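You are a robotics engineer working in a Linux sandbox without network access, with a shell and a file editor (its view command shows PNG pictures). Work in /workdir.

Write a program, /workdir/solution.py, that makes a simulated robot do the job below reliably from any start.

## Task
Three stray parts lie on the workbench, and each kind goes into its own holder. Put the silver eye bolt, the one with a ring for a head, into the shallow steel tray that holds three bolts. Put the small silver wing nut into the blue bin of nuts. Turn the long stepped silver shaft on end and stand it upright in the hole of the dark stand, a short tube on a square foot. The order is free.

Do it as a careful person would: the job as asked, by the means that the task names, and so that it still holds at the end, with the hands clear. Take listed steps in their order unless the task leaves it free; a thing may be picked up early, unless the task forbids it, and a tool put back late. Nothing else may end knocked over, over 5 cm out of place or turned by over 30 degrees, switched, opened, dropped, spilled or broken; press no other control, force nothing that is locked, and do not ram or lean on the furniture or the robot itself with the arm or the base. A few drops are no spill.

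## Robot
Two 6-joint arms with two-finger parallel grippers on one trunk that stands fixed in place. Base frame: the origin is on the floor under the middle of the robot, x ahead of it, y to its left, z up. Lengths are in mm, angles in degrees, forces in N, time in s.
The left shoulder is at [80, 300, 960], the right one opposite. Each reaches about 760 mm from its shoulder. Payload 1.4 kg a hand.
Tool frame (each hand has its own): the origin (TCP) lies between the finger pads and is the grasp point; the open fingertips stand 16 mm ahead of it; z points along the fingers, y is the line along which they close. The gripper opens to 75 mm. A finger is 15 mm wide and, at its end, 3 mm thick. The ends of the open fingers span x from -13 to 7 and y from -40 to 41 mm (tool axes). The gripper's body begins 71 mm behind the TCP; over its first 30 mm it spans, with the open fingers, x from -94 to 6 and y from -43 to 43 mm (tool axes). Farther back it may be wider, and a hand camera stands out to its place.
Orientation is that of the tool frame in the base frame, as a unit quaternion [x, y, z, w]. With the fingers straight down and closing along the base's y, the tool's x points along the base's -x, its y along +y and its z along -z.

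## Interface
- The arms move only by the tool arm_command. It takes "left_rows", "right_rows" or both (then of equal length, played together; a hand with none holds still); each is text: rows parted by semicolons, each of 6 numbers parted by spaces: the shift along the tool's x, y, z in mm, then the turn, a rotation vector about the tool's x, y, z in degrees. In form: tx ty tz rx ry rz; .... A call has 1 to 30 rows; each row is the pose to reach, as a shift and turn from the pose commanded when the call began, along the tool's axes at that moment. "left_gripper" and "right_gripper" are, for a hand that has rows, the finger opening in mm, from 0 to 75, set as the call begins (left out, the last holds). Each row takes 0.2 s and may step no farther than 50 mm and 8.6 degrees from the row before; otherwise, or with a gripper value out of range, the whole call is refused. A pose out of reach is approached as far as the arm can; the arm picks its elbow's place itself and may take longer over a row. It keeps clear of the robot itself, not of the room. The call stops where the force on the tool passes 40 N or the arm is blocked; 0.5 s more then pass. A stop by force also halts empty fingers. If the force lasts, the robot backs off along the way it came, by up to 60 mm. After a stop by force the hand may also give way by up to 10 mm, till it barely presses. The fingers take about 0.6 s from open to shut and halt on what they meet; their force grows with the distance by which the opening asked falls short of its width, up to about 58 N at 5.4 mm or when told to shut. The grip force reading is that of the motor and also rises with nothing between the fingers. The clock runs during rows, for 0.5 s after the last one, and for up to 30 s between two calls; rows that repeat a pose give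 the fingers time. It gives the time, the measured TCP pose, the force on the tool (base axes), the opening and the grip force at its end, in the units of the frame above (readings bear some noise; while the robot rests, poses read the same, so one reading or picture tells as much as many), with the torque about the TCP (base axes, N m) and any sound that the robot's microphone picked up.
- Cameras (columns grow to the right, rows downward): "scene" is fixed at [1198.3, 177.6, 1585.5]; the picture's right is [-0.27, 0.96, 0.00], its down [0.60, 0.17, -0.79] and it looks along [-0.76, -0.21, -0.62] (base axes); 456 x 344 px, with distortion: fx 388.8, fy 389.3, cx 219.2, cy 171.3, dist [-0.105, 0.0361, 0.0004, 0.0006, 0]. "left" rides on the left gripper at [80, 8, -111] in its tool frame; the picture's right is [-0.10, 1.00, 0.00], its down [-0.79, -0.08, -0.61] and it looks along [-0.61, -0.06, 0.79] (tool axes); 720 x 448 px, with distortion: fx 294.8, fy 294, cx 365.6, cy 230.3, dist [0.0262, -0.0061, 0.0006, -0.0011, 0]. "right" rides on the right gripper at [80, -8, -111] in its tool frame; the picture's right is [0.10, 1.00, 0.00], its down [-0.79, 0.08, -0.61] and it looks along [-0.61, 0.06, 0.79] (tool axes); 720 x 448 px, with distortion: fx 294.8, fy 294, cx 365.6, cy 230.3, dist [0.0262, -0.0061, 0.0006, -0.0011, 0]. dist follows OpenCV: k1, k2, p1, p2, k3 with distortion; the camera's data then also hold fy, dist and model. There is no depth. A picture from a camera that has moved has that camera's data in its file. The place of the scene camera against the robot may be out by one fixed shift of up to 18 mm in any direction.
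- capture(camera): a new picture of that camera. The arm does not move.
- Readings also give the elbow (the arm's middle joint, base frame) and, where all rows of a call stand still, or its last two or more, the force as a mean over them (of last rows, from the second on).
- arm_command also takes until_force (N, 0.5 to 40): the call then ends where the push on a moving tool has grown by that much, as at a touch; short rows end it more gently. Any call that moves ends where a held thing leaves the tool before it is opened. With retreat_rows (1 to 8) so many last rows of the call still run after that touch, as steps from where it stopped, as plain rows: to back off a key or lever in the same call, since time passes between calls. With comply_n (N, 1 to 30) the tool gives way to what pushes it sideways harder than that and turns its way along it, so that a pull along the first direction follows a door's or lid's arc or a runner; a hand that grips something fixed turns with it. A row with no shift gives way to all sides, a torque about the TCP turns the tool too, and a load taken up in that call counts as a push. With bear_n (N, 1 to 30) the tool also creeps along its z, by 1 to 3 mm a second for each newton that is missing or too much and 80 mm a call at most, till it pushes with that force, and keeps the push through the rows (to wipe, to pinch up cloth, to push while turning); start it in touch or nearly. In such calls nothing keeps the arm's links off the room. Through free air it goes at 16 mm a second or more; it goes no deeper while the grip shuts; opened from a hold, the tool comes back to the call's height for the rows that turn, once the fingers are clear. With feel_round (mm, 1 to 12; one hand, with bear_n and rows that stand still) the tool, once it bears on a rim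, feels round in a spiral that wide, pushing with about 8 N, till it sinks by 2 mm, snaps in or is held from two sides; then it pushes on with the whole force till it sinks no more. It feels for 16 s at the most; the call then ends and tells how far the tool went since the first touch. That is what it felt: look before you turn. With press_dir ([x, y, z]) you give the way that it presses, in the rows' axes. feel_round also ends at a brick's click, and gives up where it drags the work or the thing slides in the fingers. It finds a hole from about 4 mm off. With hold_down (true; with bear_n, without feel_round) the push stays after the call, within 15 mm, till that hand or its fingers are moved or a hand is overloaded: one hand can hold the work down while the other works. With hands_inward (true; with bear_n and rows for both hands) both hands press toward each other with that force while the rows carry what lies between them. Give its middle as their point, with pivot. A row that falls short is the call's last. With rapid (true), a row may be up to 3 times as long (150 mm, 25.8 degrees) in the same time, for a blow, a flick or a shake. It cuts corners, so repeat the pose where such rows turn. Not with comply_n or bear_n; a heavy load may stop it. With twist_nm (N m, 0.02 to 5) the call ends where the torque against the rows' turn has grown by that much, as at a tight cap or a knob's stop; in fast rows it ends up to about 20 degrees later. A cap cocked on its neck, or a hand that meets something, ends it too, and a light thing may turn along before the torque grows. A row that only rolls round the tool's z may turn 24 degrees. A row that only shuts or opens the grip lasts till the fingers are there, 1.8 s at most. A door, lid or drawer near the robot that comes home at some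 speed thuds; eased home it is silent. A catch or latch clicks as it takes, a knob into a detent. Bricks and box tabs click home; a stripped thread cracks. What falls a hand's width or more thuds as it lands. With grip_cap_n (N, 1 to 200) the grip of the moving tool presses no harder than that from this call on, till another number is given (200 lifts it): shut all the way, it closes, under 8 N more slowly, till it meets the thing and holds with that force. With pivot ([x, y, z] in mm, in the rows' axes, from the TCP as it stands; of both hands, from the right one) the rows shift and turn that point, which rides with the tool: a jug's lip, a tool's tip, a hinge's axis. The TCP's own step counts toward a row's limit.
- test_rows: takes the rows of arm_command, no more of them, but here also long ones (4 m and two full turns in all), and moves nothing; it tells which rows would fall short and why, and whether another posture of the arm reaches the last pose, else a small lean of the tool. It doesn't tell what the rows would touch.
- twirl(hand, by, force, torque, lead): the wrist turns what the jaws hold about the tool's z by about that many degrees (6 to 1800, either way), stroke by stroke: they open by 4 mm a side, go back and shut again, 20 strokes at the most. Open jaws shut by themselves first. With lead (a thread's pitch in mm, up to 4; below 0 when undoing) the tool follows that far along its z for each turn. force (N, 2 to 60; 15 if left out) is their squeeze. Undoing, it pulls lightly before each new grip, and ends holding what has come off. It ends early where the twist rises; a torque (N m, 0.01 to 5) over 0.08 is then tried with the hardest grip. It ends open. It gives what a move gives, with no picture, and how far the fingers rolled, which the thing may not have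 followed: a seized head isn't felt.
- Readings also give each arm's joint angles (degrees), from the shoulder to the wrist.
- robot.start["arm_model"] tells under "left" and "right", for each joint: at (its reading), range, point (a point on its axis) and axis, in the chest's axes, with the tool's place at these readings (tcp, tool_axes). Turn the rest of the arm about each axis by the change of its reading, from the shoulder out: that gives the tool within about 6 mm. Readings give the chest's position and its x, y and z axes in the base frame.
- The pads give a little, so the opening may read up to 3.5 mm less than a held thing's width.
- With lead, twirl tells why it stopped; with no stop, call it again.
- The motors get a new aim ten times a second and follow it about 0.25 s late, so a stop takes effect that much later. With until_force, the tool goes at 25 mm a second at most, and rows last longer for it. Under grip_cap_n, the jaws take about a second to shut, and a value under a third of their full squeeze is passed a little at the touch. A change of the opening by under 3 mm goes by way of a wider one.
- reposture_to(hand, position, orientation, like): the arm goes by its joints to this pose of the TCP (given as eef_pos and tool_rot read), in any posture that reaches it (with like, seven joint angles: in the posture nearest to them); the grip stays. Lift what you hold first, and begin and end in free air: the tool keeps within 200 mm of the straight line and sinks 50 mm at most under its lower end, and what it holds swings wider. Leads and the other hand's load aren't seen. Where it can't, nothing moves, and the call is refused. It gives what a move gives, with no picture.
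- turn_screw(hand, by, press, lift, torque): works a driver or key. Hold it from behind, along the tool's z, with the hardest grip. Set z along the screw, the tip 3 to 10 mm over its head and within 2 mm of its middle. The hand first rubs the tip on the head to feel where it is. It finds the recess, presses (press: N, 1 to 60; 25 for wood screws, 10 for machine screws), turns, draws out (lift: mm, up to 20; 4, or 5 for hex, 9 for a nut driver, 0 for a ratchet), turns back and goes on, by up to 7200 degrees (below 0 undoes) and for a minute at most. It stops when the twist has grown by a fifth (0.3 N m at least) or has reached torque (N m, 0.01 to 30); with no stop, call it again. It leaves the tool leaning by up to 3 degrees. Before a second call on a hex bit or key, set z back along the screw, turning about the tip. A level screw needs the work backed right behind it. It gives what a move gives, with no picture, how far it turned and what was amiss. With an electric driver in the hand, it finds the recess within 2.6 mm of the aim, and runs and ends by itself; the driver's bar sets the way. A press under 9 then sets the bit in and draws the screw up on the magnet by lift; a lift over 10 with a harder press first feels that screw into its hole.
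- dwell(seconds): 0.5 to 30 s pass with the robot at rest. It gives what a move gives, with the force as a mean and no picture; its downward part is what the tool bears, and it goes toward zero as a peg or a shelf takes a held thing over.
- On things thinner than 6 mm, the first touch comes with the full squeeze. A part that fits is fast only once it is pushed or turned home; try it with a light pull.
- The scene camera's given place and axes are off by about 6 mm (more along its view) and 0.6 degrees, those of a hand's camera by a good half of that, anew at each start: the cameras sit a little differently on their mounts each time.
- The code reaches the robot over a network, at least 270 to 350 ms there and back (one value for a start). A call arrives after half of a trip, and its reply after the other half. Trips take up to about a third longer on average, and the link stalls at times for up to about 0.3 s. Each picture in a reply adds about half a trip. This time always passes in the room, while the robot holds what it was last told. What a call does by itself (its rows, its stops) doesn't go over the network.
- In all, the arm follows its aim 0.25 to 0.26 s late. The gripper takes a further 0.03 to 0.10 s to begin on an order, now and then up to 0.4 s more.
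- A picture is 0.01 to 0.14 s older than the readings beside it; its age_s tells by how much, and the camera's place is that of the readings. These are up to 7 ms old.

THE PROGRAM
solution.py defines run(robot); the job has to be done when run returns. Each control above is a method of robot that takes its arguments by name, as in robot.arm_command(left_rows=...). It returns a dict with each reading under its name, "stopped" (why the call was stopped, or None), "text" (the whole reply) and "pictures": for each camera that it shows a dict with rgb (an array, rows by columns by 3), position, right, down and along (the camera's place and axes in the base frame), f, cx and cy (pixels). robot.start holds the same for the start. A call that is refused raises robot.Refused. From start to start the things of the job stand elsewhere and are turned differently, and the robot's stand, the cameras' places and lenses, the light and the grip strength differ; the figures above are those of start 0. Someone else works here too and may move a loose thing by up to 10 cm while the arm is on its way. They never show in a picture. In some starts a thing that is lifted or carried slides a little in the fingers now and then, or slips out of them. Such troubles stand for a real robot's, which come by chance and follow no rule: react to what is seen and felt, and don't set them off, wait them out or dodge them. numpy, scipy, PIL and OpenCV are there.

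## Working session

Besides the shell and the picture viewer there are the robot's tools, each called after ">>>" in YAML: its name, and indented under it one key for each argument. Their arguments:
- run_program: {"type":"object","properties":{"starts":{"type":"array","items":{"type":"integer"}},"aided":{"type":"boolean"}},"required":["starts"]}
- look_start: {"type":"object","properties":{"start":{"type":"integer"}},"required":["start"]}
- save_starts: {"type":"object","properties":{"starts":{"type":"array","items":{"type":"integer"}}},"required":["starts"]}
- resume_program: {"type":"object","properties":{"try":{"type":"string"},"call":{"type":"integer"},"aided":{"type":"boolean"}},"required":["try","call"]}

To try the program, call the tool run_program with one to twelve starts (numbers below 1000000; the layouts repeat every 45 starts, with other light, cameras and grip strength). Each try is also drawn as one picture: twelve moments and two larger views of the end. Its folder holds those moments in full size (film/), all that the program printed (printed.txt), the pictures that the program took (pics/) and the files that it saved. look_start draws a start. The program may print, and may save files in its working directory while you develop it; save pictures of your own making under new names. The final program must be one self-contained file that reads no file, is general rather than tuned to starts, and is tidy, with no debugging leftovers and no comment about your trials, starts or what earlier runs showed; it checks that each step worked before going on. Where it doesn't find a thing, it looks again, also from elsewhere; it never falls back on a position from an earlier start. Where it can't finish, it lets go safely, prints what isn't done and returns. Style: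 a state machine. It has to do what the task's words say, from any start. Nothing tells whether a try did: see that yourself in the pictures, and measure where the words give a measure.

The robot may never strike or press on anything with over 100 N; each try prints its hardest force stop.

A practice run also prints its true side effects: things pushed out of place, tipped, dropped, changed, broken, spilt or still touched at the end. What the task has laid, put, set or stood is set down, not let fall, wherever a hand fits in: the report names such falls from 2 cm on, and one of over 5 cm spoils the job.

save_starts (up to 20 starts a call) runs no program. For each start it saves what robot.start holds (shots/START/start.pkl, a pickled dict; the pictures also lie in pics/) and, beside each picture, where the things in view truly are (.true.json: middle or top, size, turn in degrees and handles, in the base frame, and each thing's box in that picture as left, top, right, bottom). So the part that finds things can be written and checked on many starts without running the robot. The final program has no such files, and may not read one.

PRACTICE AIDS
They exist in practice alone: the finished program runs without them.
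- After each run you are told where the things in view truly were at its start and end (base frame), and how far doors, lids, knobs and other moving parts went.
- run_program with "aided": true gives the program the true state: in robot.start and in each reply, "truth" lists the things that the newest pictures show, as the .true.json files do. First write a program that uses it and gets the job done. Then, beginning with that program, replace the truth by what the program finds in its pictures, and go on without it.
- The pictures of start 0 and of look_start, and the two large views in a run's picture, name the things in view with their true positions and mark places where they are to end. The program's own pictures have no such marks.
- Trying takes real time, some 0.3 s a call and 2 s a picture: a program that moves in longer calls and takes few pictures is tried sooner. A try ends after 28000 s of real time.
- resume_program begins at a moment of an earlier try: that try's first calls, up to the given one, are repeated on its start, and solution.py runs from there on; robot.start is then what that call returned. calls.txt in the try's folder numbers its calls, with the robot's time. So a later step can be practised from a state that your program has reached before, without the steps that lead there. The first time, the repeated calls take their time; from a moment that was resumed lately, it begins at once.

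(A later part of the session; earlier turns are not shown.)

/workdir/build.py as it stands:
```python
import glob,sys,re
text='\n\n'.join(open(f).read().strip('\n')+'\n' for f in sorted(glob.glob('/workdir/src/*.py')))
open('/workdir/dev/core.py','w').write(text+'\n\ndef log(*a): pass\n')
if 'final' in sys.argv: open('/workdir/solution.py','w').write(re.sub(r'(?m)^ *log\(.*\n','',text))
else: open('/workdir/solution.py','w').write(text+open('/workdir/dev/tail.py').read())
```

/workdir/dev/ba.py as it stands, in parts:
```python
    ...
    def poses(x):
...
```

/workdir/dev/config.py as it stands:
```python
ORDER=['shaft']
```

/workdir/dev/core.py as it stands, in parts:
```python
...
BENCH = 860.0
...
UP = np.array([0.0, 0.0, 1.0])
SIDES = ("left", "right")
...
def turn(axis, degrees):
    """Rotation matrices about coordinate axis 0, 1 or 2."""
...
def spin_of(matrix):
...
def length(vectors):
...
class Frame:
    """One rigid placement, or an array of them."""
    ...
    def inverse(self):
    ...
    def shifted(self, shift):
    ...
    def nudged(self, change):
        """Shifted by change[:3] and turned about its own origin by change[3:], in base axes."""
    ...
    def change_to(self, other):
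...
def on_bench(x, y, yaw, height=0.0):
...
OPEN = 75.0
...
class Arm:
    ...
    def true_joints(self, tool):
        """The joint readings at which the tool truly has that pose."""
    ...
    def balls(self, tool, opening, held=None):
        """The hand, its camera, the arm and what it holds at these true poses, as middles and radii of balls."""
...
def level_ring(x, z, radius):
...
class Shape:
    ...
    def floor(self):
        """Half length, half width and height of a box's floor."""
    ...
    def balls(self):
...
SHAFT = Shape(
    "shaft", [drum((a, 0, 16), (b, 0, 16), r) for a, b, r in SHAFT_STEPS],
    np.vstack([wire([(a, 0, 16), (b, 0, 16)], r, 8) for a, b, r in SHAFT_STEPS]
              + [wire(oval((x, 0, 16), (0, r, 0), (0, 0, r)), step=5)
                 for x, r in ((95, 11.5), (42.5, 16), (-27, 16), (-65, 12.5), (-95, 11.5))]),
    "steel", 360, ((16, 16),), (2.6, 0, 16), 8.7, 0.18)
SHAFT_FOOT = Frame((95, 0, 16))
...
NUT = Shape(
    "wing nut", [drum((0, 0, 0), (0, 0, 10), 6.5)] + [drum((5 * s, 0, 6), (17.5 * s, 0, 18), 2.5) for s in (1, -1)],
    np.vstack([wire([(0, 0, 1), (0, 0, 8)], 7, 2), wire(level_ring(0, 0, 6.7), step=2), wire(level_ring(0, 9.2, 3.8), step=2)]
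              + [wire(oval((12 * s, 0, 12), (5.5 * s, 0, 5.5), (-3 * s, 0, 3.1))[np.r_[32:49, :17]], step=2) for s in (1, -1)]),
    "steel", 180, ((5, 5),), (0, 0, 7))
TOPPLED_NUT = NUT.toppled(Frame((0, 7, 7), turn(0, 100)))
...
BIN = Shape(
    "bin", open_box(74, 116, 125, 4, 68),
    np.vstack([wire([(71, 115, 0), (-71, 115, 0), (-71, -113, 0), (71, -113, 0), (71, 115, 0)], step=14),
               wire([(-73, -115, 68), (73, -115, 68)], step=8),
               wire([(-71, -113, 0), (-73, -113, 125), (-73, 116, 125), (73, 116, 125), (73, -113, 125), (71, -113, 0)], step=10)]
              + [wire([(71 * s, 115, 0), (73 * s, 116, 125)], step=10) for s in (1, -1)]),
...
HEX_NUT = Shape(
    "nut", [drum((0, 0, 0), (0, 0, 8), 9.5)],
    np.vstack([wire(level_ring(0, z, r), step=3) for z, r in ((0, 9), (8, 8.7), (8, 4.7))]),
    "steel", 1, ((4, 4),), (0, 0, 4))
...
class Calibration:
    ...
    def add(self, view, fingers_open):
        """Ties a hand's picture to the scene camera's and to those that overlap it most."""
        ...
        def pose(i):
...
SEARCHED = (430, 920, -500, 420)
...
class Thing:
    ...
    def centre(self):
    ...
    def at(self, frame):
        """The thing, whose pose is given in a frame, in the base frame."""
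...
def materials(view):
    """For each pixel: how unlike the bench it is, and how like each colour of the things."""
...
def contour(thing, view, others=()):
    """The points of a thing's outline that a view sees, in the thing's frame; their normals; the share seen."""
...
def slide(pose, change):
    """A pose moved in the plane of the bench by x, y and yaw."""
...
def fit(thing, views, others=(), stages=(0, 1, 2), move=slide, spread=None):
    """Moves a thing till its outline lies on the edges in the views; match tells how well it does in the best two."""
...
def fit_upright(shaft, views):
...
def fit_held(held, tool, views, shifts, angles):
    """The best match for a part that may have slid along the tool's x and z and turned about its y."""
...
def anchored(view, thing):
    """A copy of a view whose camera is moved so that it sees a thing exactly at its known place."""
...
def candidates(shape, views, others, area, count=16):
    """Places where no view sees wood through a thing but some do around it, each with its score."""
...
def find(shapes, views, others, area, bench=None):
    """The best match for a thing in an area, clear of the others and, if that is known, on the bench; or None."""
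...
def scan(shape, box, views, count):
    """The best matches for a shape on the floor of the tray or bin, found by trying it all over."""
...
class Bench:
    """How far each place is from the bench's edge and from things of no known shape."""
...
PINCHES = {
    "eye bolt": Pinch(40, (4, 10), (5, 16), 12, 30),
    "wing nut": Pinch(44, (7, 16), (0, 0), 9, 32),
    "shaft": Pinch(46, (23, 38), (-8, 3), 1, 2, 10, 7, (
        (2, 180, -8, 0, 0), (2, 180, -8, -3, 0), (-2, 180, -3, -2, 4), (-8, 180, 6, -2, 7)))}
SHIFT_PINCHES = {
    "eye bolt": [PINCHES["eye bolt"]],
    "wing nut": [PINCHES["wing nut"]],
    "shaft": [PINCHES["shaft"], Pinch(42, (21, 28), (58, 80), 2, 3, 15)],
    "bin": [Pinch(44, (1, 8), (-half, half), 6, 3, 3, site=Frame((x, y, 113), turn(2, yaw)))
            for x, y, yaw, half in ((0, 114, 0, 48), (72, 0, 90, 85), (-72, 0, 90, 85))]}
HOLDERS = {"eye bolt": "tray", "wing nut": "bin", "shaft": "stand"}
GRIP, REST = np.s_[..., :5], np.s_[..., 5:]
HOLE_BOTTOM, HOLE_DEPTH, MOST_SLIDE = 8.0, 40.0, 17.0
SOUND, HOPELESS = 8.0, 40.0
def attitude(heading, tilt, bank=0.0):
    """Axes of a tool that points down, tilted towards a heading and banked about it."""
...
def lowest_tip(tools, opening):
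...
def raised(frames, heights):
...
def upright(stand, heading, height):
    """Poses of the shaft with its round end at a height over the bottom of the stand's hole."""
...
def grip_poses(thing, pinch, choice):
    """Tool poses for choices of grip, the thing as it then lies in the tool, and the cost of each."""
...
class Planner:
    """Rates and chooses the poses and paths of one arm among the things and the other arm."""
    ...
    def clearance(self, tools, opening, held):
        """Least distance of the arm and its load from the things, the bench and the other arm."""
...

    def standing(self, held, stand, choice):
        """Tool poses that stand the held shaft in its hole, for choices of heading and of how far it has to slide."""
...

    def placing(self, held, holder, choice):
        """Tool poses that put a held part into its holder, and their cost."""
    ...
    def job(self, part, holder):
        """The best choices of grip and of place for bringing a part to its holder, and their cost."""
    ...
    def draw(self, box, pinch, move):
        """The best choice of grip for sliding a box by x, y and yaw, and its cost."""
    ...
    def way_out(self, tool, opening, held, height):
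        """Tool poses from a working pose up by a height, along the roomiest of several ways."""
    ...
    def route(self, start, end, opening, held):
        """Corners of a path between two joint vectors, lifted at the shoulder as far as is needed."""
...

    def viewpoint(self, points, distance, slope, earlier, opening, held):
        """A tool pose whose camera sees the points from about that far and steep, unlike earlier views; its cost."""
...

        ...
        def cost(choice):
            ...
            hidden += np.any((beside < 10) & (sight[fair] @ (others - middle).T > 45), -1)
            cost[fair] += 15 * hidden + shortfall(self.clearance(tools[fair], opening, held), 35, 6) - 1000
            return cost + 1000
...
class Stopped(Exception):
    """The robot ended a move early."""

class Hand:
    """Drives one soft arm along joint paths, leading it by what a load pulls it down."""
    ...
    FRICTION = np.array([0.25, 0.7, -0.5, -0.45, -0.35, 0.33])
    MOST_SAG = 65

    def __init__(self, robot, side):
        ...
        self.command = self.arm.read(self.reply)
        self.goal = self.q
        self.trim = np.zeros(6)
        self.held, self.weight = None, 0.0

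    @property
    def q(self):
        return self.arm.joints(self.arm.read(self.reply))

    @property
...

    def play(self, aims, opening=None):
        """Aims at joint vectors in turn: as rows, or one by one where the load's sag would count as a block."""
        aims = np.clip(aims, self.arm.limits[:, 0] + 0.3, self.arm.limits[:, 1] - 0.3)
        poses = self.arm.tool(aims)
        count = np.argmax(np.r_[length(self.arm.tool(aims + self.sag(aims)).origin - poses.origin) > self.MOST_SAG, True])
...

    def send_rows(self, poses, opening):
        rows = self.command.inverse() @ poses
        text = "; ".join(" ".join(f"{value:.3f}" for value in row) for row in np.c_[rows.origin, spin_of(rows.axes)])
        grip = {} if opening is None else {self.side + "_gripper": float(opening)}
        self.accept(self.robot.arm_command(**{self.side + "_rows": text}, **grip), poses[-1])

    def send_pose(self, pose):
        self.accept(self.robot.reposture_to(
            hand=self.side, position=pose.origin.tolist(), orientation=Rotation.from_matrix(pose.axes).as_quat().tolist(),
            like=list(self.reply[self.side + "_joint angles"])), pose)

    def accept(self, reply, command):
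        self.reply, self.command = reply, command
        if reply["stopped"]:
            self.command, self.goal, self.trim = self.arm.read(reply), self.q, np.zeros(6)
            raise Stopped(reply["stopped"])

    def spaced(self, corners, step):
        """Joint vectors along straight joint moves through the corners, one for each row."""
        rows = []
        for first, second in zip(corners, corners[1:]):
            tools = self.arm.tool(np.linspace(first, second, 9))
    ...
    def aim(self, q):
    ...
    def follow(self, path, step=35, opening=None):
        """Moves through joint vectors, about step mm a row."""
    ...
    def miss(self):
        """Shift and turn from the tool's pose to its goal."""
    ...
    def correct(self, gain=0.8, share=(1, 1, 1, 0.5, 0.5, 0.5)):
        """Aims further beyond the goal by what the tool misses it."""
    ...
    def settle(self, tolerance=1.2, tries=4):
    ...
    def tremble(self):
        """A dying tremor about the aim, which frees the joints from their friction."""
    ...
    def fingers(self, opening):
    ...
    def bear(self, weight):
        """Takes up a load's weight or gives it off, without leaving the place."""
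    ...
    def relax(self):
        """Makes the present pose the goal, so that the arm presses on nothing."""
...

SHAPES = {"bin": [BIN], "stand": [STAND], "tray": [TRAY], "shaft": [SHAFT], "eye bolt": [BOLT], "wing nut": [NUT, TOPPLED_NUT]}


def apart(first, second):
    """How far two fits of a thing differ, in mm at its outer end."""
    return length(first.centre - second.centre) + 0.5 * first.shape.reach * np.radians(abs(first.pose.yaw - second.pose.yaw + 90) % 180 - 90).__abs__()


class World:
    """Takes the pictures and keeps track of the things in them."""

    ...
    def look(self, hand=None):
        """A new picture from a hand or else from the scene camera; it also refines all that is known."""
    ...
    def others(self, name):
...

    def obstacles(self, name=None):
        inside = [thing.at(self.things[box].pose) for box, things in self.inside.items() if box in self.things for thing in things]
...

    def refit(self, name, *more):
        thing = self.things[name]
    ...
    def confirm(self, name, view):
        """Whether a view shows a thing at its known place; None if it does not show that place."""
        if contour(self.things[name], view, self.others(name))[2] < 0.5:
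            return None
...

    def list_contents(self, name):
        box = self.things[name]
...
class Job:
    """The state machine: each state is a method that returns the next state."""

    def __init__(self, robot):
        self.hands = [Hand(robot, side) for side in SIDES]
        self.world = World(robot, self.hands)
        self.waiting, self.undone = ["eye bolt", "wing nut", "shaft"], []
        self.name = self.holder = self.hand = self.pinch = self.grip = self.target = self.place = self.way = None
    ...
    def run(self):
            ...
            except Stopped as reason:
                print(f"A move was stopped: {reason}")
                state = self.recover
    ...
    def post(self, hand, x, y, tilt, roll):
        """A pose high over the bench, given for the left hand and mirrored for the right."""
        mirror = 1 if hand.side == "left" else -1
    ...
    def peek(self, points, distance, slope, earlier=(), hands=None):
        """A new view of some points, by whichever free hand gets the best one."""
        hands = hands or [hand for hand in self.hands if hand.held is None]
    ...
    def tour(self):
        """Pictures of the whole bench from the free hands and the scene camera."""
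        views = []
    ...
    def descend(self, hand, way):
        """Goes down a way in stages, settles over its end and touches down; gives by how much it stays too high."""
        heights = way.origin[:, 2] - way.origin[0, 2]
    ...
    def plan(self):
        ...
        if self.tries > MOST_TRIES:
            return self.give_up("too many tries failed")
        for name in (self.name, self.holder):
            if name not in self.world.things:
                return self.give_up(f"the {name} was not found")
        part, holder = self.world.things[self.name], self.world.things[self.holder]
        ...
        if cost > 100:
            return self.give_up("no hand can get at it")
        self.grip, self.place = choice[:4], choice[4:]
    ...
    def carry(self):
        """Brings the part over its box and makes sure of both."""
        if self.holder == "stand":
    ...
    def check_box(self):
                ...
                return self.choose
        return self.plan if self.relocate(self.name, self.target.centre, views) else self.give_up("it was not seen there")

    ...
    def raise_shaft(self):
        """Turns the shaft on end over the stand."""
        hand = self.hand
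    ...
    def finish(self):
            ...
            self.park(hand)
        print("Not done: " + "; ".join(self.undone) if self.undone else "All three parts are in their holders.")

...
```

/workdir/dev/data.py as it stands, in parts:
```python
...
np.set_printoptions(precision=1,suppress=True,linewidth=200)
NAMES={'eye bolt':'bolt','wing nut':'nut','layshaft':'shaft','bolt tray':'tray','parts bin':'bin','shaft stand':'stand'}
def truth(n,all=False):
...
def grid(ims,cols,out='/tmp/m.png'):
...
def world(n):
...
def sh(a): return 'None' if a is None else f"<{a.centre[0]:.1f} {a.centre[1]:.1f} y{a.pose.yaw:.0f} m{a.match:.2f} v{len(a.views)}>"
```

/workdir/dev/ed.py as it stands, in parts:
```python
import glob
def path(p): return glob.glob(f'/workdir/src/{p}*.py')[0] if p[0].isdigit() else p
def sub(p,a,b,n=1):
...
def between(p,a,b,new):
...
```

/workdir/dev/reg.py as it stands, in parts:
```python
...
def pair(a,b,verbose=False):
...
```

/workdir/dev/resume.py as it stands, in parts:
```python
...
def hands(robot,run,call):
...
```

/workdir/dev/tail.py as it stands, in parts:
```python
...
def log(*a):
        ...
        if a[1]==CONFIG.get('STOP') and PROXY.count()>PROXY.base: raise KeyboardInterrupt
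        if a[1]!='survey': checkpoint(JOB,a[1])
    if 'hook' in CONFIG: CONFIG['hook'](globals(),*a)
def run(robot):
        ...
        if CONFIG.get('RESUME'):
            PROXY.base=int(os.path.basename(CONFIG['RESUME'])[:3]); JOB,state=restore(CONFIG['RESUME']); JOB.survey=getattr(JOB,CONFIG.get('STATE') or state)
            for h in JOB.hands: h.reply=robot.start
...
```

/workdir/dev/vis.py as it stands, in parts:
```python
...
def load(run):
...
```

```bash
cd /workdir && dev/py - <<'E'
from ed import *
sub('60','''        aims = np.clip(aims, self.arm.limits[:, 0] + 0.3, self.arm.limits[:, 1] - 0.3)
''','''        aims = aims + np.maximum(self.LEAST_ELBOW - aims[:, 2:3], 0) * (0, -0.5, 1, -0.5, 0, 0)
        aims = np.clip(aims, self.arm.limits[:, 0] + 0.3, self.arm.limits[:, 1] - 0.3)
''')
sub('60','    MOST_SAG = 65\n','    MOST_SAG, LEAST_ELBOW = 65, 6\n')
between('60','    def send_rows','    def spaced','''    def send_rows(self, poses, opening):
        rows = self.command.inverse() @ poses
        text = "; ".join(" ".join(f"{value:.3f}" for value in row) for row in np.c_[rows.origin, spin_of(rows.axes)])
        grip = {} if opening is None else {self.side + "_gripper": float(opening)}
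        self.send(self.robot.arm_command, poses[-1], **{self.side + "_rows": text}, **grip)

    def send_pose(self, pose):
        self.send(self.robot.reposture_to, pose, hand=self.side, position=pose.origin.tolist(),
                  orientation=Rotation.from_matrix(pose.axes).as_quat().tolist(),
                  like=list(self.reply[self.side + "_joint angles"]))

    def send(self, control, command, **arguments):
        try:
            self.reply = control(**arguments)
        except self.robot.Refused as refusal:
            raise Stopped(refusal) from refusal
        self.command = command
        if self.reply["stopped"]:
            raise Stopped(self.reply["stopped"])

''')
sub('60','"""The robot ended a move early."""','"""The robot refused a move or ended it early."""')
sub('60','''        self.goal = self.q
        self.follow([self.goal])
''','''        self.goal = self.q
        self.follow([self.goal])

    def resume(self):
        """Takes up the present pose anew after a stop, which leaves the robot's own aim unknown."""
        self.trim, self.goal = np.zeros(6), self.q
        self.send_pose(self.arm.tool(self.within_limits(self.aim(self.goal))))
''')
sub('60','''        aims = aims + np.maximum(self.LEAST_ELBOW - aims[:, 2:3], 0) * (0, -0.5, 1, -0.5, 0, 0)
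        aims = np.clip(aims, self.arm.limits[:, 0] + 0.3, self.arm.limits[:, 1] - 0.3)
''','''        aims = self.within_limits(aims)
''')
sub('60','''    def play(self''','''    def within_limits(self, q):
        q = q + np.maximum(self.LEAST_ELBOW - q[..., 2:3], 0) * (0, -0.5, 1, -0.5, 0, 0)
        return np.clip(q, self.arm.limits[:, 0] + 0.5, self.arm.limits[:, 1] - 0.5)

    def play(self''')

between('65','def apart','class World','''def apart(first, second):
    """How far two fits of a thing differ, in mm; a turn counts by what it shifts halfway to the thing's end."""
    turned = abs((first.pose.yaw - second.pose.yaw + 45) % 90 - 45)
    return length(first.centre - second.centre) + 0.5 * first.shape.reach * np.radians(turned)


''')
between('65','    def obstacles','    def refit','''    def obstacles(self, without=None, moved=None):
        """All things with what lies in them, one left out by name or one at another place."""
        things = {**self.things, **({moved.shape.name: moved} if moved else {})}
        inside = [thing.at(things[box].pose) for box in self.inside if box in things for thing in self.inside[box]]
        return [thing for name, thing in things.items() if name != without] + inside

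    def search(self, name, views, around=None):
        """Looks for a thing in these views, around a place or all over the bench; True if it is found."""
        area = SEARCHED if around is None else np.repeat(around[:2], 2) + (-NEARBY, NEARBY, -NEARBY, NEARBY)
        thing = find(SHAPES[name], views, self.others(name), area, self.bench)
        log("search", name, thing)
        if thing is not None:
            self.things[name] = thing
        return thing is not None

''')
sub('65','''"wing nut": [NUT, TOPPLED_NUT]}
''','''"wing nut": [NUT, TOPPLED_NUT]}
NEARBY = 220
''')
sub('65','contour(self.things[name], view, self.others(name))[2] < 0.5','contour(self.things[name], view, self.others(name))[2] < 0.4')
E
cat > src/70_job.py <<'E'
# ---------------------------------------------------------------- the job

SURVEY = ((440, 300, 32, 0), (440, 130, 34, 0), (540, 140, 42, -70), (560, 260, 42, 80))
PARKED = (380, 330, 25, 0)
MOST_PLANS, MOST_FAULTS, MOST_STOPS = 9, 5, 15
DRAW, DRAW_TURN = 33, 19


@dataclass(eq=False)
class Move:
    """One use of a hand: its grip on a thing, then the place in the holder or the shift over the bench."""
    choice: np.ndarray
    cost: float
    hand: Hand
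    pinch: Pinch
    name: str
    to_holder: bool = False


class Job:
    """The state machine: each state is a method that returns the next state.

    A part goes through plan, approach, grasp and lift, and then through carry, lay and check_box
    or through raise_shaft, sight, align, insert, stand and check_stand. Where that is out of
    reach, drag or set_aside first bring the part or its bin to a better place.
    """

    def __init__(self, robot):
        self.hands = [Hand(robot, side) for side in SIDES]
        self.world = World(robot, self.hands)
        self.waiting, self.undone, self.drawn = ["eye bolt", "wing nut", "shaft"], [], set()
        self.part = self.holder = self.move = self.hand = None
        self.source = self.target = self.place = self.spot = self.way = None
        self.plans = self.faults = self.stops = 0
        self.sights = []
        self.after_stop = self.survey

    def run(self):
        state = self.rise
        while state is not None:
            log("STATE", state.__name__, self.part)
            try:
                state = state()
            except Stopped as reason:
                print(f"A move was stopped: {reason}")
                self.stops += 1
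                state = self.recover if self.stops < MOST_STOPS else self.abandon if self.stops < 2 * MOST_STOPS else None
        self.undone += [f"the {part} is not in the {HOLDERS[part]}: the arms kept being stopped"
                        for part in [self.part, *self.waiting] if part]
        print("Not done: " + "; ".join(self.undone) if self.undone else "All three parts are in their holders.")

    # ------------------------------------------------------------ moving and looking

    def partner(self, hand):
        return self.hands[hand is self.hands[0]]

    def planner(self, hand, without=None, moved=None):
        return Planner(hand.arm, self.world.obstacles(without, moved), self.partner(hand).balls)

    def post(self, hand, x, y, tilt, roll):
        """A pose high over the bench, given for the left hand and mirrored for the right."""
        mirror = 1 if hand.side == "left" else -1
        place = np.array([x, y * mirror, BENCH + 220])
        heading = np.degrees(np.arctan2(*(place - hand.arm.base)[1::-1]))
        return Frame(place, attitude(heading, tilt) @ turn(2, roll * mirror))

    def travel(self, hand, tool, opening=None):
        path = self.planner(hand).route(hand.goal, hand.arm.true_joints(tool), max(hand.width, opening or 0), hand.held)
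        hand.trim = np.zeros(6)
        hand.follow(path, 20 if hand.held else 35, opening)

    def park(self, hand):
        tool = self.post(hand, *PARKED)
        if length(hand.tool.origin - tool.origin) > 40:
            self.travel(hand, tool, None if hand.held else OPEN)

    def back_off(self, hand, height=70):
        hand.move(self.planner(hand).way_out(hand.tool, hand.width, hand.held, height)[1:])

    def descend(self, hand, way):
        """Goes down a way in stages, settles over its end and touches down; gives by how much it stays too high."""
        rise = way.origin[1, 2] - way.origin[0, 2]
        near = way[0].nudged(way[0].change_to(way[1]) * 12 / rise) if rise > 12 else way[2]
        hand.move(way[-2:3:-1])
        hand.correct()
        hand.move(way[3:1:-1])
        hand.correct()
        hand.move(near, 10)
        hand.settle()
        log("near", hand.miss())
        for push in (2, 7, 12):
            hand.move(raised(way[0], -push), 5)
            high = hand.tool.origin[2] - way.origin[0, 2]
            log("touch", push, high, hand.miss())
            if high < 1.5:
                break
        return high

    def release(self, opening):
        """Eases the grip first, so that the fingers flick nothing away."""
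        self.hand.fingers(self.hand.width + 4)
        self.hand.held = None
        self.hand.fingers(opening)

    def holds(self):
        return self.hand.held is not None and self.move.pinch.widths[0] < self.hand.width < self.move.pinch.widths[1]

    def peek(self, points, distance, slope, earlier=()):
        """A new view of some points, by whichever free hand gets the best one."""
        options = [(*self.planner(hand).viewpoint(points, distance, slope, earlier), hand)
                   for hand in self.hands if hand.held is None]
        tool, cost, hand = min(options, key=lambda option: option[1] + length(option[0].origin - option[2].tool.origin) / 400)
        log("peek", hand.side, tool.origin, cost)
        if cost > HOPELESS:
            return self.world.look()
        self.travel(hand, tool, OPEN)
        return self.world.look(hand)

    def tour(self):
        """Pictures of the whole bench from the free hands and the scene camera."""
        views = []
        for hand in self.hands:
            if hand.held is None:
                if self.world.things:
                    self.park(self.partner(hand))
                for place in SURVEY:
                    self.travel(hand, self.post(hand, *place), OPEN)
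                    views.append(self.world.look(hand))
                self.park(hand)
        return views + [self.world.look()]

    def relocate(self, name, around, views=()):
        """Finds a thing that is not where it was, first nearby and then all over the bench; True if it is found."""
        views = [*views, self.world.look()]
        self.world.things.pop(name, None)
        ring = np.r_[around[:2], BENCH + 5] + level_ring(0, 0, 60)[::6]
        for attempt in range(3):
            views.append(self.peek(ring, 280, 60, views))
            if attempt and self.world.search(name, views, around):
                return True
        return self.world.search(name, self.tour())

    # ------------------------------------------------------------ choosing a move

    def direct_move(self):
        part, holder = self.world.things[self.part], self.world.things[self.holder]
        moves = [Move(*self.planner(hand, self.part).job(part, holder), hand, PINCHES[self.part], self.part, True)
                 for hand in self.hands]
        return min(moves, key=lambda move: move.cost)

    def shift_move(self, direct):
        """A move that brings the part to where a hand can take it to its holder, if that beats the direct move."""
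        part, holder = self.world.things[self.part], self.world.things[self.holder]
        planners = {hand: self.planner(hand, self.part) for hand in self.hands}
        ideals = {planner: planner.ideals(part, holder) for planner in planners.values()}
        taker = min(ideals, key=lambda planner: min(cost for grip, cost in ideals[planner])
                    + length(part.centre - planner.arm.base) * (1 + part.shape.weight) / 400)
        moves = [Move(*planners[hand].shift(part, pinch, taker, ideals[taker], self.world.bench), hand, pinch, self.part)
                 for hand in self.hands for pinch in SHIFT_PINCHES[self.part]]
        move = min(moves, key=lambda move: move.cost)
        log("shift", move.hand.side, move.choice, move.cost)
        if move.cost > HOPELESS:
            return direct
        afterwards = taker.job(Thing(part.shape, slide(part.pose, move.choice[REST])), holder)[1]
        return move if move.cost + afterwards + 1 < direct.cost else direct

    def draw_move(self):
        """A move that draws the holder a little nearer, where no hand can reach down into it; or None."""
        part, box = self.world.things[self.part], self.world.things[self.holder]
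        pinch = PINCHES[self.part]
        held = grip_poses(part, pinch, np.array(pinch.ideals[0], float))[1]

        def laying(hand, shift):
            there = Thing(box.shape, slide(box.pose, shift))
            return self.planner(hand, self.part, there).place(held, there)[1]

        now, hand = min(((laying(hand, np.zeros(3)), hand) for hand in self.hands), key=lambda pair: pair[0])
        if now < 5:
            return None
        toward = (hand.arm.base - box.centre) * (1, 1, 0)
        moves = []
        for shift in toward * DRAW / length(toward) + np.outer((-DRAW_TURN, 0, DRAW_TURN), UP):
            choice, cost, pinch = min(((*self.planner(hand, self.holder).draw(box, pinch, shift), pinch)
                                       for pinch in SHIFT_PINCHES[self.holder]), key=lambda option: option[1])
            moves.append(Move(choice, laying(hand, shift) + cost / 2 + abs(shift[2]) / 20, hand, pinch, self.holder))
        move = min(moves, key=lambda move: move.cost)
        log("draw", now, move.choice, move.cost)
        return move if move.cost + 2 < now else None

    # ------------------------------------------------------------ states: survey and plan

    def rise(self):
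        for hand in self.hands:
            hand.move(Frame(hand.tool.origin + (-40, 0, 110), hand.tool.axes @ turn(1, -6)), 35)
        return self.survey

    def survey(self):
        views = self.tour()
        for name in SHAPES:
            if not self.world.search(name, views):
                self.relocate(name, np.array([620.0, 0.0]))
        for name in self.world.inside:
            if name in self.world.things:
                self.world.list_contents(name)
        self.world.bench = Bench(views, self.world.things.values())
        return self.choose

    def choose(self):
        self.part, self.plans = self.waiting.pop(0) if self.waiting else None, 0
        self.holder = HOLDERS.get(self.part)
        return self.plan if self.part else self.finish

    def give_up(self, reason):
        self.undone.append(f"the {self.part} is not in the {self.holder}: {reason}")
        return self.choose

    def plan(self):
        """Checks that the holders stand where they did, and chooses the next move."""
        self.after_stop = self.plan
        self.plans += 1
        if self.plans > MOST_PLANS:
            return self.give_up("too many tries failed")
        view = self.world.look()
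        for name in HOLDERS.values():
            if name in self.world.things and self.world.confirm(name, view) is False:
                self.relocate(name, self.world.things[name].centre)
        for name in (self.part, self.holder):
            if name not in self.world.things:
                return self.give_up(f"the {name} was not found")
        move = self.draw_move() if self.holder in SHIFT_PINCHES and self.holder not in self.drawn else None
        self.drawn.add(self.holder)
        if move is None:
            move = self.direct_move()
            log("direct", move.hand.side, move.choice, move.cost)
            if move.cost > SOUND:
                move = self.shift_move(move)
        if move.cost > HOPELESS:
            return self.give_up("no hand can get at it")
        self.move, self.hand, self.faults = move, move.hand, 0
        return self.approach

    # ------------------------------------------------------------ states: taking and shifting

    def way_to_grip(self):
        move = self.move
        tool, held = grip_poses(self.world.things[move.name], move.pinch, move.choice[GRIP])[:2]
        return self.planner(self.hand, move.name).way_out(tool, move.pinch.opening, None, 60), held

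    def approach(self):
        """Hovers over the thing and makes sure that it still lies there."""
        name = self.move.name
        self.park(self.partner(self.hand))
        self.travel(self.hand, self.way_to_grip()[0][-1], OPEN)
        view = self.world.look(self.hand)
        if self.world.confirm(name, view) is False:
            self.relocate(name, self.world.things[name].centre, [view])
            return self.plan
        return self.grasp

    def grasp(self):
        hand, move = self.hand, self.move
        self.way, held = self.way_to_grip()
        self.source, self.spot = self.world.things[move.name].pose, self.world.things[move.name].centre
        self.after_stop = self.look_for
        hand.follow([hand.arm.true_joints(self.way[-1])], opening=move.pinch.opening)
        if self.descend(hand, self.way) < 5:
            hand.fingers(0)
            hand.held = held
            log("width", hand.width)
            if self.holds():
                del self.world.things[move.name]
                self.place = move.choice[REST] if move.to_holder else None
                self.target = None if move.to_holder else slide(self.source, move.choice[REST])
                return self.drag if held.shape in (SHAFT, BIN) and not move.to_holder else self.lift
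            self.release(move.pinch.opening)
        hand.move(self.way)
        return self.look_for

    def drag(self):
        """Slides the shaft or the bin over the bench to its better place."""
        hand = self.hand
        hand.bear(hand.held.shape.weight / 3)
        hand.move(self.target @ hand.held.pose.inverse(), 5)
        for _ in range(6):
            log("drag", hand.miss())
            if length(hand.miss()[:2]) < 3:
                break
            hand.correct(0.7, (1, 1, 0, 0, 0, 0.5))
            hand.follow([hand.goal], 5)
        return self.let_lie

    def lift(self):
        hand = self.hand
        if hand.held.shape.weight:
            hand.bear(hand.held.shape.weight)
        hand.move(self.way[1:], 10)
        if not self.holds():
            return self.recover
        return self.set_aside if not self.move.to_holder else self.raise_shaft if self.holder == "stand" else self.carry

    def set_aside(self):
        hand = self.hand
        way = self.planner(hand).way_out(self.target @ hand.held.pose.inverse(), self.move.pinch.opening, hand.held, 60)
        self.travel(hand, way[-1])
        if not self.holds():
            return self.recover
        self.descend(hand, way)
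        if hand.weight:
            hand.bear(0.0)
        return self.let_lie

    def put_back(self):
        self.target = self.source
        return self.set_aside

    def let_lie(self):
        """Lets go of a thing that rests on the bench and looks where it lies."""
        hand, name = self.hand, self.move.name
        thing = hand.held.at(hand.tool)
        thing.pose = on_bench(*thing.centre[:2], thing.pose.yaw) @ Frame(np.multiply(thing.shape.centre, (-1, -1, 0)))
        self.spot, hand.weight = thing.centre, 0.0
        hand.relax()
        self.release(self.move.pinch.opening)
        self.back_off(hand)
        self.world.things[name] = thing
        views = [self.world.look(hand)]
        views.append(self.peek(thing.balls[0][::4], 170 + thing.shape.reach, 60, views))
        self.world.things[name] = fit(thing, views, self.world.others(name))
        log("lies", self.world.things[name])
        if self.world.things[name].match < thing.shape.least_match:
            self.relocate(name, self.spot, views)
        return self.plan

    # ------------------------------------------------------------ states: into the tray or the bin

    def way_to_box(self):
        hand, box = self.hand, self.world.things[self.holder]
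        planner = self.planner(hand)
        self.place, cost = planner.place(hand.held, box, self.place)
        if cost > SOUND:
            self.place, cost = min((self.place, cost), planner.place(hand.held, box), key=lambda place: place[1])
        log("place", self.place, cost)
        tool = planner.placing(hand.held, box, self.place[None])[0][0]
        top = box.balls[0][:, 2].max() + 35
        return planner.way_out(tool, self.move.pinch.loose, hand.held, max(top - lowest_tip(tool, 0), 45)), cost

    def carry(self):
        """Brings the part over its box and makes sure of both."""
        hand = self.hand
        way, cost = self.way_to_box()
        if cost > HOPELESS:
            return self.put_back
        self.travel(hand, way[-1])
        view = self.world.look(hand)
        if not self.holds():
            return self.recover
        if self.world.confirm(self.holder, view) is False:
            self.park(hand)
            self.place = None
            found = self.relocate(self.holder, self.world.things[self.holder].centre, [view])
            return self.again(self.carry) if found else self.put_back
        return self.lay

    def lay(self):
        hand, box = self.hand, self.world.things[self.holder]
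        way = self.way_to_box()[0]
        hand.move(way[-1])
        high = self.descend(hand, way)
        part = hand.held.at(hand.tool)
        drop = part.centre[2] - part.shape.centre[2] - BENCH - box.shape.floor[2]
        log("drop", drop)
        if drop > 46 or (high > 9 and drop > 18 + 12 * self.faults):
            hand.move(way[1:])
            self.world.inside[self.holder].append(Thing(HEX_NUT, box.pose.inverse() @ Frame(part.centre - drop * UP)))
            self.place = None
            return self.again(self.carry)
        self.spot, self.after_stop = part.centre, self.check_box
        self.release(self.move.pinch.loose)
        hand.move(way[1:], 10)
        return self.check_box

    def check_box(self):
        """Looks into the box for the part, from one side after another."""
        box, views = self.world.things[self.holder], []
        local = box.pose.inverse().place(self.spot[None])[0]
        spot = box.pose.place(np.r_[np.clip(local[:2], 25 - box.shape.floor[:2], box.shape.floor[:2] - 25), 10][None])[0]
        for radius in (15, 25, 40):
            views.append(self.peek(spot + level_ring(0, 0, radius)[::8], 170 + radius, 70, views))
            if self.world.lies_in(self.part, self.holder, views):
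                return self.choose
        return self.plan if self.relocate(self.part, spot, views) else self.give_up("it was not seen there")

    # ------------------------------------------------------------ states: into the stand

    def shaft_tool(self, height):
        """The tool's pose with the shaft upright at a height over the bottom of the hole."""
        return upright(self.world.things["stand"], self.place[0], height) @ self.hand.held.pose.inverse()

    def foot(self):
        """Where the held shaft's round end is, from the middle of the hole's bottom."""
        shaft = self.hand.held.at(self.hand.tool)
        return (shaft.pose @ SHAFT_FOOT).origin - self.world.things["stand"].pose.origin - HOLE_BOTTOM * UP

    def reaches_stand(self):
        self.place, cost = self.planner(self.hand).place(self.hand.held, self.world.things["stand"])
        log("stand", self.place, cost)
        return cost < 2 * SOUND

    def side_views(self, view):
        """A hand's view and a new one of the scene camera, both anchored on the stand."""
        return [anchored(each, self.world.things["stand"]) for each in (view, self.world.look())]

    def raise_shaft(self):
        """Turns the shaft on end over the stand."""
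        hand = self.hand
        if not self.reaches_stand():
            return self.put_back
        self.travel(hand, self.shaft_tool(HOLE_DEPTH + 35))
        hand.correct(share=np.ones(6))
        hand.move(self.shaft_tool(HOLE_DEPTH + 20))
        hand.settle(2, 3)
        self.sights = []
        return self.sight if self.holds() else self.recover

    def sight(self):
        """Looks from the side with the other hand, to see the stand and how the shaft now hangs in the grip."""
        hand, stand = self.hand, self.world.things["stand"]
        view = self.peek(stand.pose.origin + np.outer((45, 70, 100, 130), UP), 230, 25, self.sights)
        self.sights.append(view)
        if self.world.confirm("stand", view) is False:
            return self.again(self.raise_shaft) if self.relocate("stand", stand.centre, [view]) else self.put_back
        views = self.side_views(view)
        seen = fit_upright(fit_held(hand.held, hand.tool, views[:1], (-16, 0, 16), np.arange(-40, 41, 10)), views)
        log("hanging", seen.match, hand.held.at(hand.tool).pose.change_to(seen.pose))
        if seen.match < HANGING_MATCH:
            return self.again(self.sight)
        hand.held = seen.at(hand.tool.inverse())
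        return self.align if self.reaches_stand() else self.put_back

    def align(self):
        """Brings the shaft in line with the hole, till both cameras show it there."""
        hand = self.hand
        for _ in range(4):
            hand.move(self.shaft_tool(HOLE_DEPTH + 8), 8)
            hand.settle(1.0, 5)
            seen = fit_upright(hand.held.at(hand.tool), self.side_views(self.world.look(self.partner(hand))))
            log("over", hand.miss(), seen.match, hand.held.at(hand.tool).pose.change_to(seen.pose))
            if seen.match < HANGING_MATCH:
                return self.again(self.sight)
            hand.held = seen.at(hand.tool.inverse())
            log("foot", self.foot())
            if length(self.foot()[:2]) < 1.2:
                break
        return self.insert

    def insert(self):
        """Lets the shaft sink under a part of its own weight; if it stays on the rim, it is lifted again."""
        hand = self.hand
        hand.move(self.shaft_tool(HOLE_DEPTH - 4), 6)
        hand.bear(SHAFT.weight - 1.3)
        log("enter", self.foot())
        if self.foot()[2] > HOLE_DEPTH - 7:
            hand.tremble()
            log("tremble", self.foot())
        hand.weight = SHAFT.weight
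        if self.foot()[2] < HOLE_DEPTH - 7:
            hand.move(self.shaft_tool(np.clip(self.place[1], 0, MOST_SLIDE) - 2), 6)
            log("down", self.foot())
            if self.foot()[2] < MOST_SLIDE + 6:
                return self.stand
        hand.move(self.shaft_tool(HOLE_DEPTH + 15), 8)
        hand.settle(2, 2)
        return self.again(self.align)

    def stand(self):
        """Lets go of the shaft in the hole, after resting it on the bottom where the hand can go that low."""
        hand = self.hand
        if self.place[1] < 5:
            hand.bear(0.0)
            hand.relax()
            log("borne", self.foot())
        self.world.things["shaft"] = Thing(SHAFT, upright(self.world.things["stand"], 0.0, 0.0))
        self.after_stop, hand.held, hand.weight = self.check_stand, None, 0.0
        hand.fingers(OPEN)
        hand.relax()
        hand.move(hand.tool.shifted(hand.tool.axes[:, 2] * (-60, -60, 0) + 10 * UP), 12)
        return self.check_stand

    def check_stand(self):
        """Looks whether the shaft stands upright on the bottom of the hole."""
        guess = self.world.things["shaft"]
        views = [self.world.look(self.partner(self.hand))]
        for _ in range(3):
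            seen = fit_upright(guess, self.side_views(views[-1]))
            off = (guess.pose @ SHAFT_FOOT).change_to(seen.pose @ SHAFT_FOOT)
            log("standing", seen.match, off)
            if seen.match > HANGING_MATCH and length(off[:3]) < 7 and length(off[3:]) < 6:
                return self.choose
            views.append(self.peek(guess.balls[0][::4], 280, 30, views))
        return self.plan if self.relocate("shaft", guess.centre, views) else self.give_up("it was not seen there")

    # ------------------------------------------------------------ states: troubles and the end

    def again(self, state):
        """Another try with the part in hand; after too many it is put back and gripped anew."""
        self.faults += 1
        return state if self.faults <= MOST_FAULTS else self.put_back

    def recover(self):
        """Steadies the arms after a stop or a slip; what is still held is put back."""
        if self.hand is not None and self.hand.held is not None and not self.holds():
            self.spot, self.hand.held, self.hand.weight = self.hand.tool.origin, None, 0.0
        for hand in self.hands:
            hand.resume()
        if self.hand is not None and self.hand.held is not None:
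            thing = self.hand.held.at(self.hand.tool)
            if thing.centre[2] - thing.shape.centre[2] < BENCH + 8:
                return self.let_lie
            self.back_off(self.hand, 50)
            return self.put_back
        for hand in self.hands:
            if hand.tool.origin[2] < BENCH + 150:
                hand.fingers(min(hand.width + 15, OPEN))
                self.back_off(hand)
        return self.after_stop

    def look_for(self):
        """Looks for the thing of the last move on the bench, and then for a part in its box."""
        name = self.move.name
        found = self.relocate(name, self.spot)
        return self.check_box if not found and name == self.part and self.holder in self.world.inside else self.plan

    def abandon(self):
        """Lowers what is still held as far as it goes and lets go of it."""
        for hand in self.hands:
            hand.resume()
            if hand.held is not None:
                if self.stops == MOST_STOPS:
                    hand.move(raised(hand.tool, BENCH - hand.held.at(hand.tool).balls[0][:, 2].min()), 8)
                hand.bear(0.0)
                self.release(OPEN)

    def finish(self):
        self.after_stop = self.finish
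        for hand in self.hands:
            self.park(hand)


def run(robot):
    Job(robot).run()
E
dev/py - <<'E'
from ed import *
sub('70','DRAW, DRAW_TURN = 33, 19\n','DRAW, DRAW_TURN = 33, 19\nHANGING_MATCH = 0.16\n')
sub('50','def viewpoint(self, points, distance, slope, earlier, opening, held):','def viewpoint(self, points, distance, slope, earlier):')
sub('50','self.clearance(tools[fair], opening, held), 35, 6)','self.clearance(tools[fair], OPEN, None), 35, 6)')
sub('65','''    def list_contents''','''    def lies_in(self, name, box, views):
        """Whether the views show a part on the floor of a box, apart from what lay there before."""
        before = [thing.at(self.things[box].pose) for thing in self.inside[box]]
        found = [thing for shape in SHAPES[name] for thing in scan(shape, self.things[box], views, 5)]
        log("lies in", *found[:4])
        return any(thing.match > 0.24 and all(length(thing.centre - other.centre) > 9 for other in before) for thing in found)

    def list_contents''')
sub('dev/tail.py',"JOB.survey=getattr(JOB,CONFIG.get('STATE') or state)","JOB.rise=getattr(JOB,CONFIG.get('STATE') or state)")
sub('dev/tail.py',"if a[1]!='survey': checkpoint","if a[1] not in('survey','rise'): checkpoint")
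E
echo > dev/config.py; python build.py; dev/py - <<'E'
from data import *
for run in ('014_start32','014_start19'):
    L=pickle.load(open(f'/workdir/runs/{run}/log.pkl','rb'))
    cal,views=survey(run,22); views=views[1:]; T={}; t0=time.time()
    for name,shapes in SHAPES.items():
        t=find(shapes,views,list(T.values()),SEARCHED); print(run,name,sh(t),'%.1f'%(time.time()-t0))
        if t: T[name]=t
E
```

```text
014_start32 bin None 5.1
014_start32 stand <810.3 55.8 y21 m0.43 v9> 7.0
014_start32 tray <632.8 190.7 y-2 m0.45 v8> 8.9
014_start32 shaft <542.9 170.3 y-91 m0.31 v6> 11.3
014_start32 eye bolt <521.8 53.0 y-1 m0.42 v7> 13.7
014_start32 wing nut <515.3 -6.5 y11 m0.31 v7> 17.8
014_start19 bin <628.1 -210.9 y116 m0.46 v7> 4.5
014_start19 stand <765.1 -24.7 y77 m0.46 v9> 6.9
014_start19 tray <623.8 251.6 y0 m0.43 v7> 8.8
014_start19 shaft <534.9 228.4 y-90 m0.33 v7> 11.4
014_start19 eye bolt <597.1 128.9 y-73 m0.43 v8> 13.7
014_start19 wing nut <666.9 39.2 y-158 m0.36 v8> 17.7
```

```bash
cd /workdir && dev/lg 014_start32 | grep search; dev/py - <<'E'
from data import *
run='014_start32'
cal,views=survey(run,22); views=views[1:]
C=candidates(BIN,views,[],SEARCHED)
for t,s in C[:8]: print(sh(t),'%.2f'%s,sh(fit(t,views,(),(0,1))))
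t=fit(Thing(BIN,on_bench(586,-155,-67)),views); print('true',sh(t))
ims=[]
for v in views[4:]:
    ims.append(cv2.resize(v.rgb[...,::-1],(360,224)))
for v in views[4:]:
    ims.append(cv2.resize(np.dstack([materials(v)['blue']]*2+[materials(v)['strange']]),(360,224)))
grid(ims,5)
E
```

```text
> search bin <578.1 -154.7 860 y-69 m0.48 v7>
> search stand <810.2 55.8 860 y21 m0.43 v7>
> search tray <632.7 190.8 860 y-2 m0.45 v8>
> search shaft <593.3 -63.7 876 y23 m0.30 v5>
> search eye bolt <521.7 53.0 864 y-1 m0.42 v4>
> search wing nut <515.3 -6.5 867 y11 m0.31 v4>
<919.0 -203.0 y90 m0.00 v0> 0.62 <916.7 -216.3 y89 m0.10 v9>
<919.0 -203.0 y-90 m0.00 v0> 0.62 <927.9 -186.2 y-87 m0.19 v9>
<907.0 -224.0 y60 m0.00 v0> 0.42 <890.9 -219.4 y61 m0.07 v9>
<907.0 -224.0 y-120 m0.00 v0> 0.42 <918.5 -231.5 y-124 m0.20 v9>
<850.0 43.0 y96 m0.00 v0> 0.40 <833.9 45.9 y92 m0.07 v9>
<850.0 43.0 y-84 m0.00 v0> 0.40 <838.3 41.3 y-77 m0.12 v9>
<880.0 -203.0 y90 m0.00 v0> 0.39 <875.5 -219.2 y91 m0.13 v9>
<880.0 -203.0 y-90 m0.00 v0> 0.39 <880.9 -187.2 y-90 m0.18 v9>
true <578.4 -155.9 y-69 m0.46 v8>
```

View /tmp/m.png

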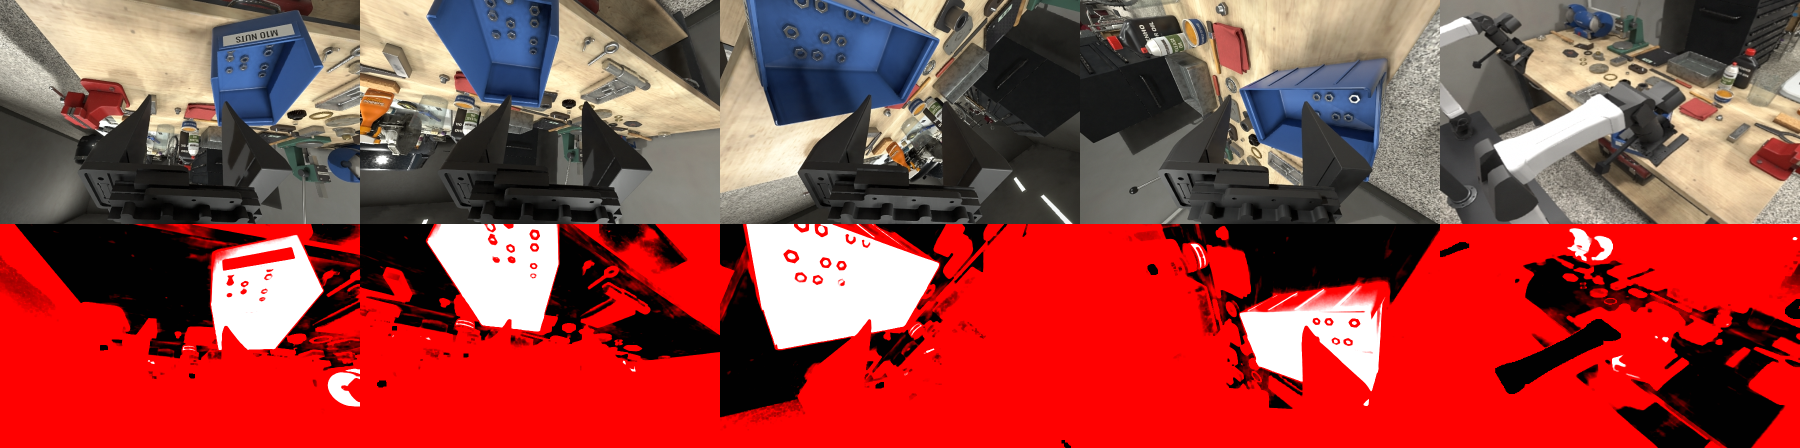

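```bash
cd /workdir && dev/py - <<'E'
from data import *
for n in range(40):
    st=pickle.load(open(f'/workdir/shots/{n}/start.pkl','rb')); p=st['pictures']['scene']; t=truth(n)
    s=np.r_[t['stand'][:2],920]; d=np.array(p['position'])-s
    print(n,np.array(p['position']),p['rgb'].shape[:2],'f%.0f'%p['f'],'bearing %.0f steep %.0f mm/px %.1f'%(np.degrees(np.arctan2(d[1],d[0])),np.degrees(np.arcsin(d[2]/length(d))),length(d)/p['f']),st['pictures']['left']['rgb'].shape[:2],'%.0f'%st['pictures']['left']['f'])
E
```

```text
0 [1198.3  177.6 1585.5] (344, 456) f389 bearing 9 steep 54 mm/px 2.1 (448, 720) 295
1 [1616.2  -44.8 1660.3] (344, 456) f431 bearing -6 steep 40 mm/px 2.7 (448, 720) 295
2 [ 790.5  447.4 1748.1] (344, 456) f359 bearing 87 steep 66 mm/px 2.5 (448, 720) 295
3 [ 133.  -770.6 1988.8] (344, 456) f431 bearing -128 steep 48 mm/px 3.3 (448, 720) 295
4 [1180.2   62.1 1606.7] (344, 456) f392 bearing 9 steep 55 mm/px 2.1 (448, 720) 295
5 [ 696.4  653.2 1542.8] (344, 456) f341 bearing 93 steep 46 mm/px 2.6 (448, 720) 295
6 [ 947.4 -493.4 1572.9] (344, 456) f365 bearing -69 steep 46 mm/px 2.5 (448, 720) 295
7 [1131.3   81.4 1649.7] (344, 456) f350 bearing 1 steep 63 mm/px 2.3 (448, 720) 295
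8 [1041.3  492.3 1513. ] (344, 456) f395 bearing 56 steep 46 mm/px 2.1 (448, 720) 295
9 [ 671.5 -724.4 1630.3] (344, 456) f350 bearing -94 steep 45 mm/px 2.9 (448, 720) 295
10 [ 854.8 -446.5 1664.1] (344, 456) f368 bearing -73 steep 54 mm/px 2.5 (448, 720) 295
11 [ 999.9 -375.5 1714.5] (344, 456) f374 bearing -65 steep 58 mm/px 2.5 (448, 720) 295
12 [1232.8 -449.2 1911.2] (344, 456) f431 bearing -48 steep 53 mm/px 2.9 (448, 720) 295
13 [1357.6 -149.8 1938.6] (344, 456) f431 bearing -20 steep 54 mm/px 2.9 (448, 720) 295
14 [1219.8   70.9 1630.8] (344, 456) f381 bearing 5 steep 58 mm/px 2.2 (448, 720) 295
15 [  97.2 -879.7 1872.1] (344, 456) f431 bearing -125 steep 42 mm/px 3.3 (448, 720) 295
16 [1426.7 -568.7 1737.1] (344, 456) f431 bearing -44 steep 41 mm/px 2.9 (448, 720) 295
17 [ 742.9  665.9 2052.6] (344, 456) f431 bearing 93 steep 62 mm/px 3.0 (448, 720) 295
18 [1229.2  101.1 1636.4] (344, 456) f378 bearing 3 steep 57 mm/px 2.3 (448, 720) 295
19 [ 530.2 -513.8 1748.2] (344, 456) f348 bearing -115 steep 57 mm/px 2.8 (448, 720) 295
20 [1136.7  150.7 1629.5] (344, 456) f372 bearing 8 steep 56 mm/px 2.3 (448, 720) 295
21 [1030.7  104.2 1764.4] (344, 456) f330 bearing 7 steep 74 mm/px 2.7 (448, 720) 295
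22 [1252.8 -140.2 1543.6] (344, 456) f422 bearing -28 steep 46 mm/px 2.1 (448, 720) 295
23 [1140.5  333.6 1593.5] (344, 456) f377 bearing 38 steep 53 mm/px 2.2 (448, 720) 295
24 [ 712.2  857.8 1861.1] (344, 456) f431 bearing 93 steep 51 mm/px 2.8 (448, 720) 295
25 [1107.3 -241.3 1642.3] (344, 456) f396 bearing -38 steep 58 mm/px 2.2 (448, 720) 295
26 [ 901.9  405.  1726.9] (344, 456) f388 bearing 59 steep 64 mm/px 2.3 (448, 720) 295
27 [ 349.9 -460.  1768.2] (344, 456) f431 bearing -122 steep 53 mm/px 2.4 (448, 720) 295
28 [ 700.1  657.8 1595.5] (344, 456) f327 bearing 101 steep 52 mm/px 2.6 (448, 720) 295
29 [1616.2  148.3 1664.4] (344, 456) f431 bearing 7 steep 39 mm/px 2.7 (448, 720) 295
30 [ 494.3  725.  2032. ] (344, 456) f431 bearing 112 steep 59 mm/px 3.0 (448, 720) 295
31 [ 858.2  587.3 1590.5] (344, 456) f351 bearing 81 steep 54 mm/px 2.4 (448, 720) 295
32 [  95.7 -527.3 1601.3] (344, 456) f318 bearing -140 steep 36 mm/px 3.6 (448, 720) 295
33 [1065.1 -278.9 1696.1] (344, 456) f358 bearing -44 steep 59 mm/px 2.5 (448, 720) 295
34 [ 687.2  531.1 1681.7] (344, 456) f331 bearing 95 steep 58 mm/px 2.7 (448, 720) 295
35 [1076.   -71.6 1706.9] (344, 456) f398 bearing -31 steep 64 mm/px 2.2 (448, 720) 295
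36 [ 785.6  633.9 1547.8] (344, 456) f335 bearing 82 steep 49 mm/px 2.5 (448, 720) 295
37 [ 878.2 -344.8 1748.9] (344, 456) f352 bearing -70 steep 64 mm/px 2.6 (448, 720) 295
38 [ 435.1 -530.3 1731.6] (344, 456) f430 bearing -108 steep 52 mm/px 2.4 (448, 720) 295
39 [ 919.8  264.1 1749.3] (344, 456) f364 bearing 49 steep 71 mm/px 2.4 (448, 720) 295
```

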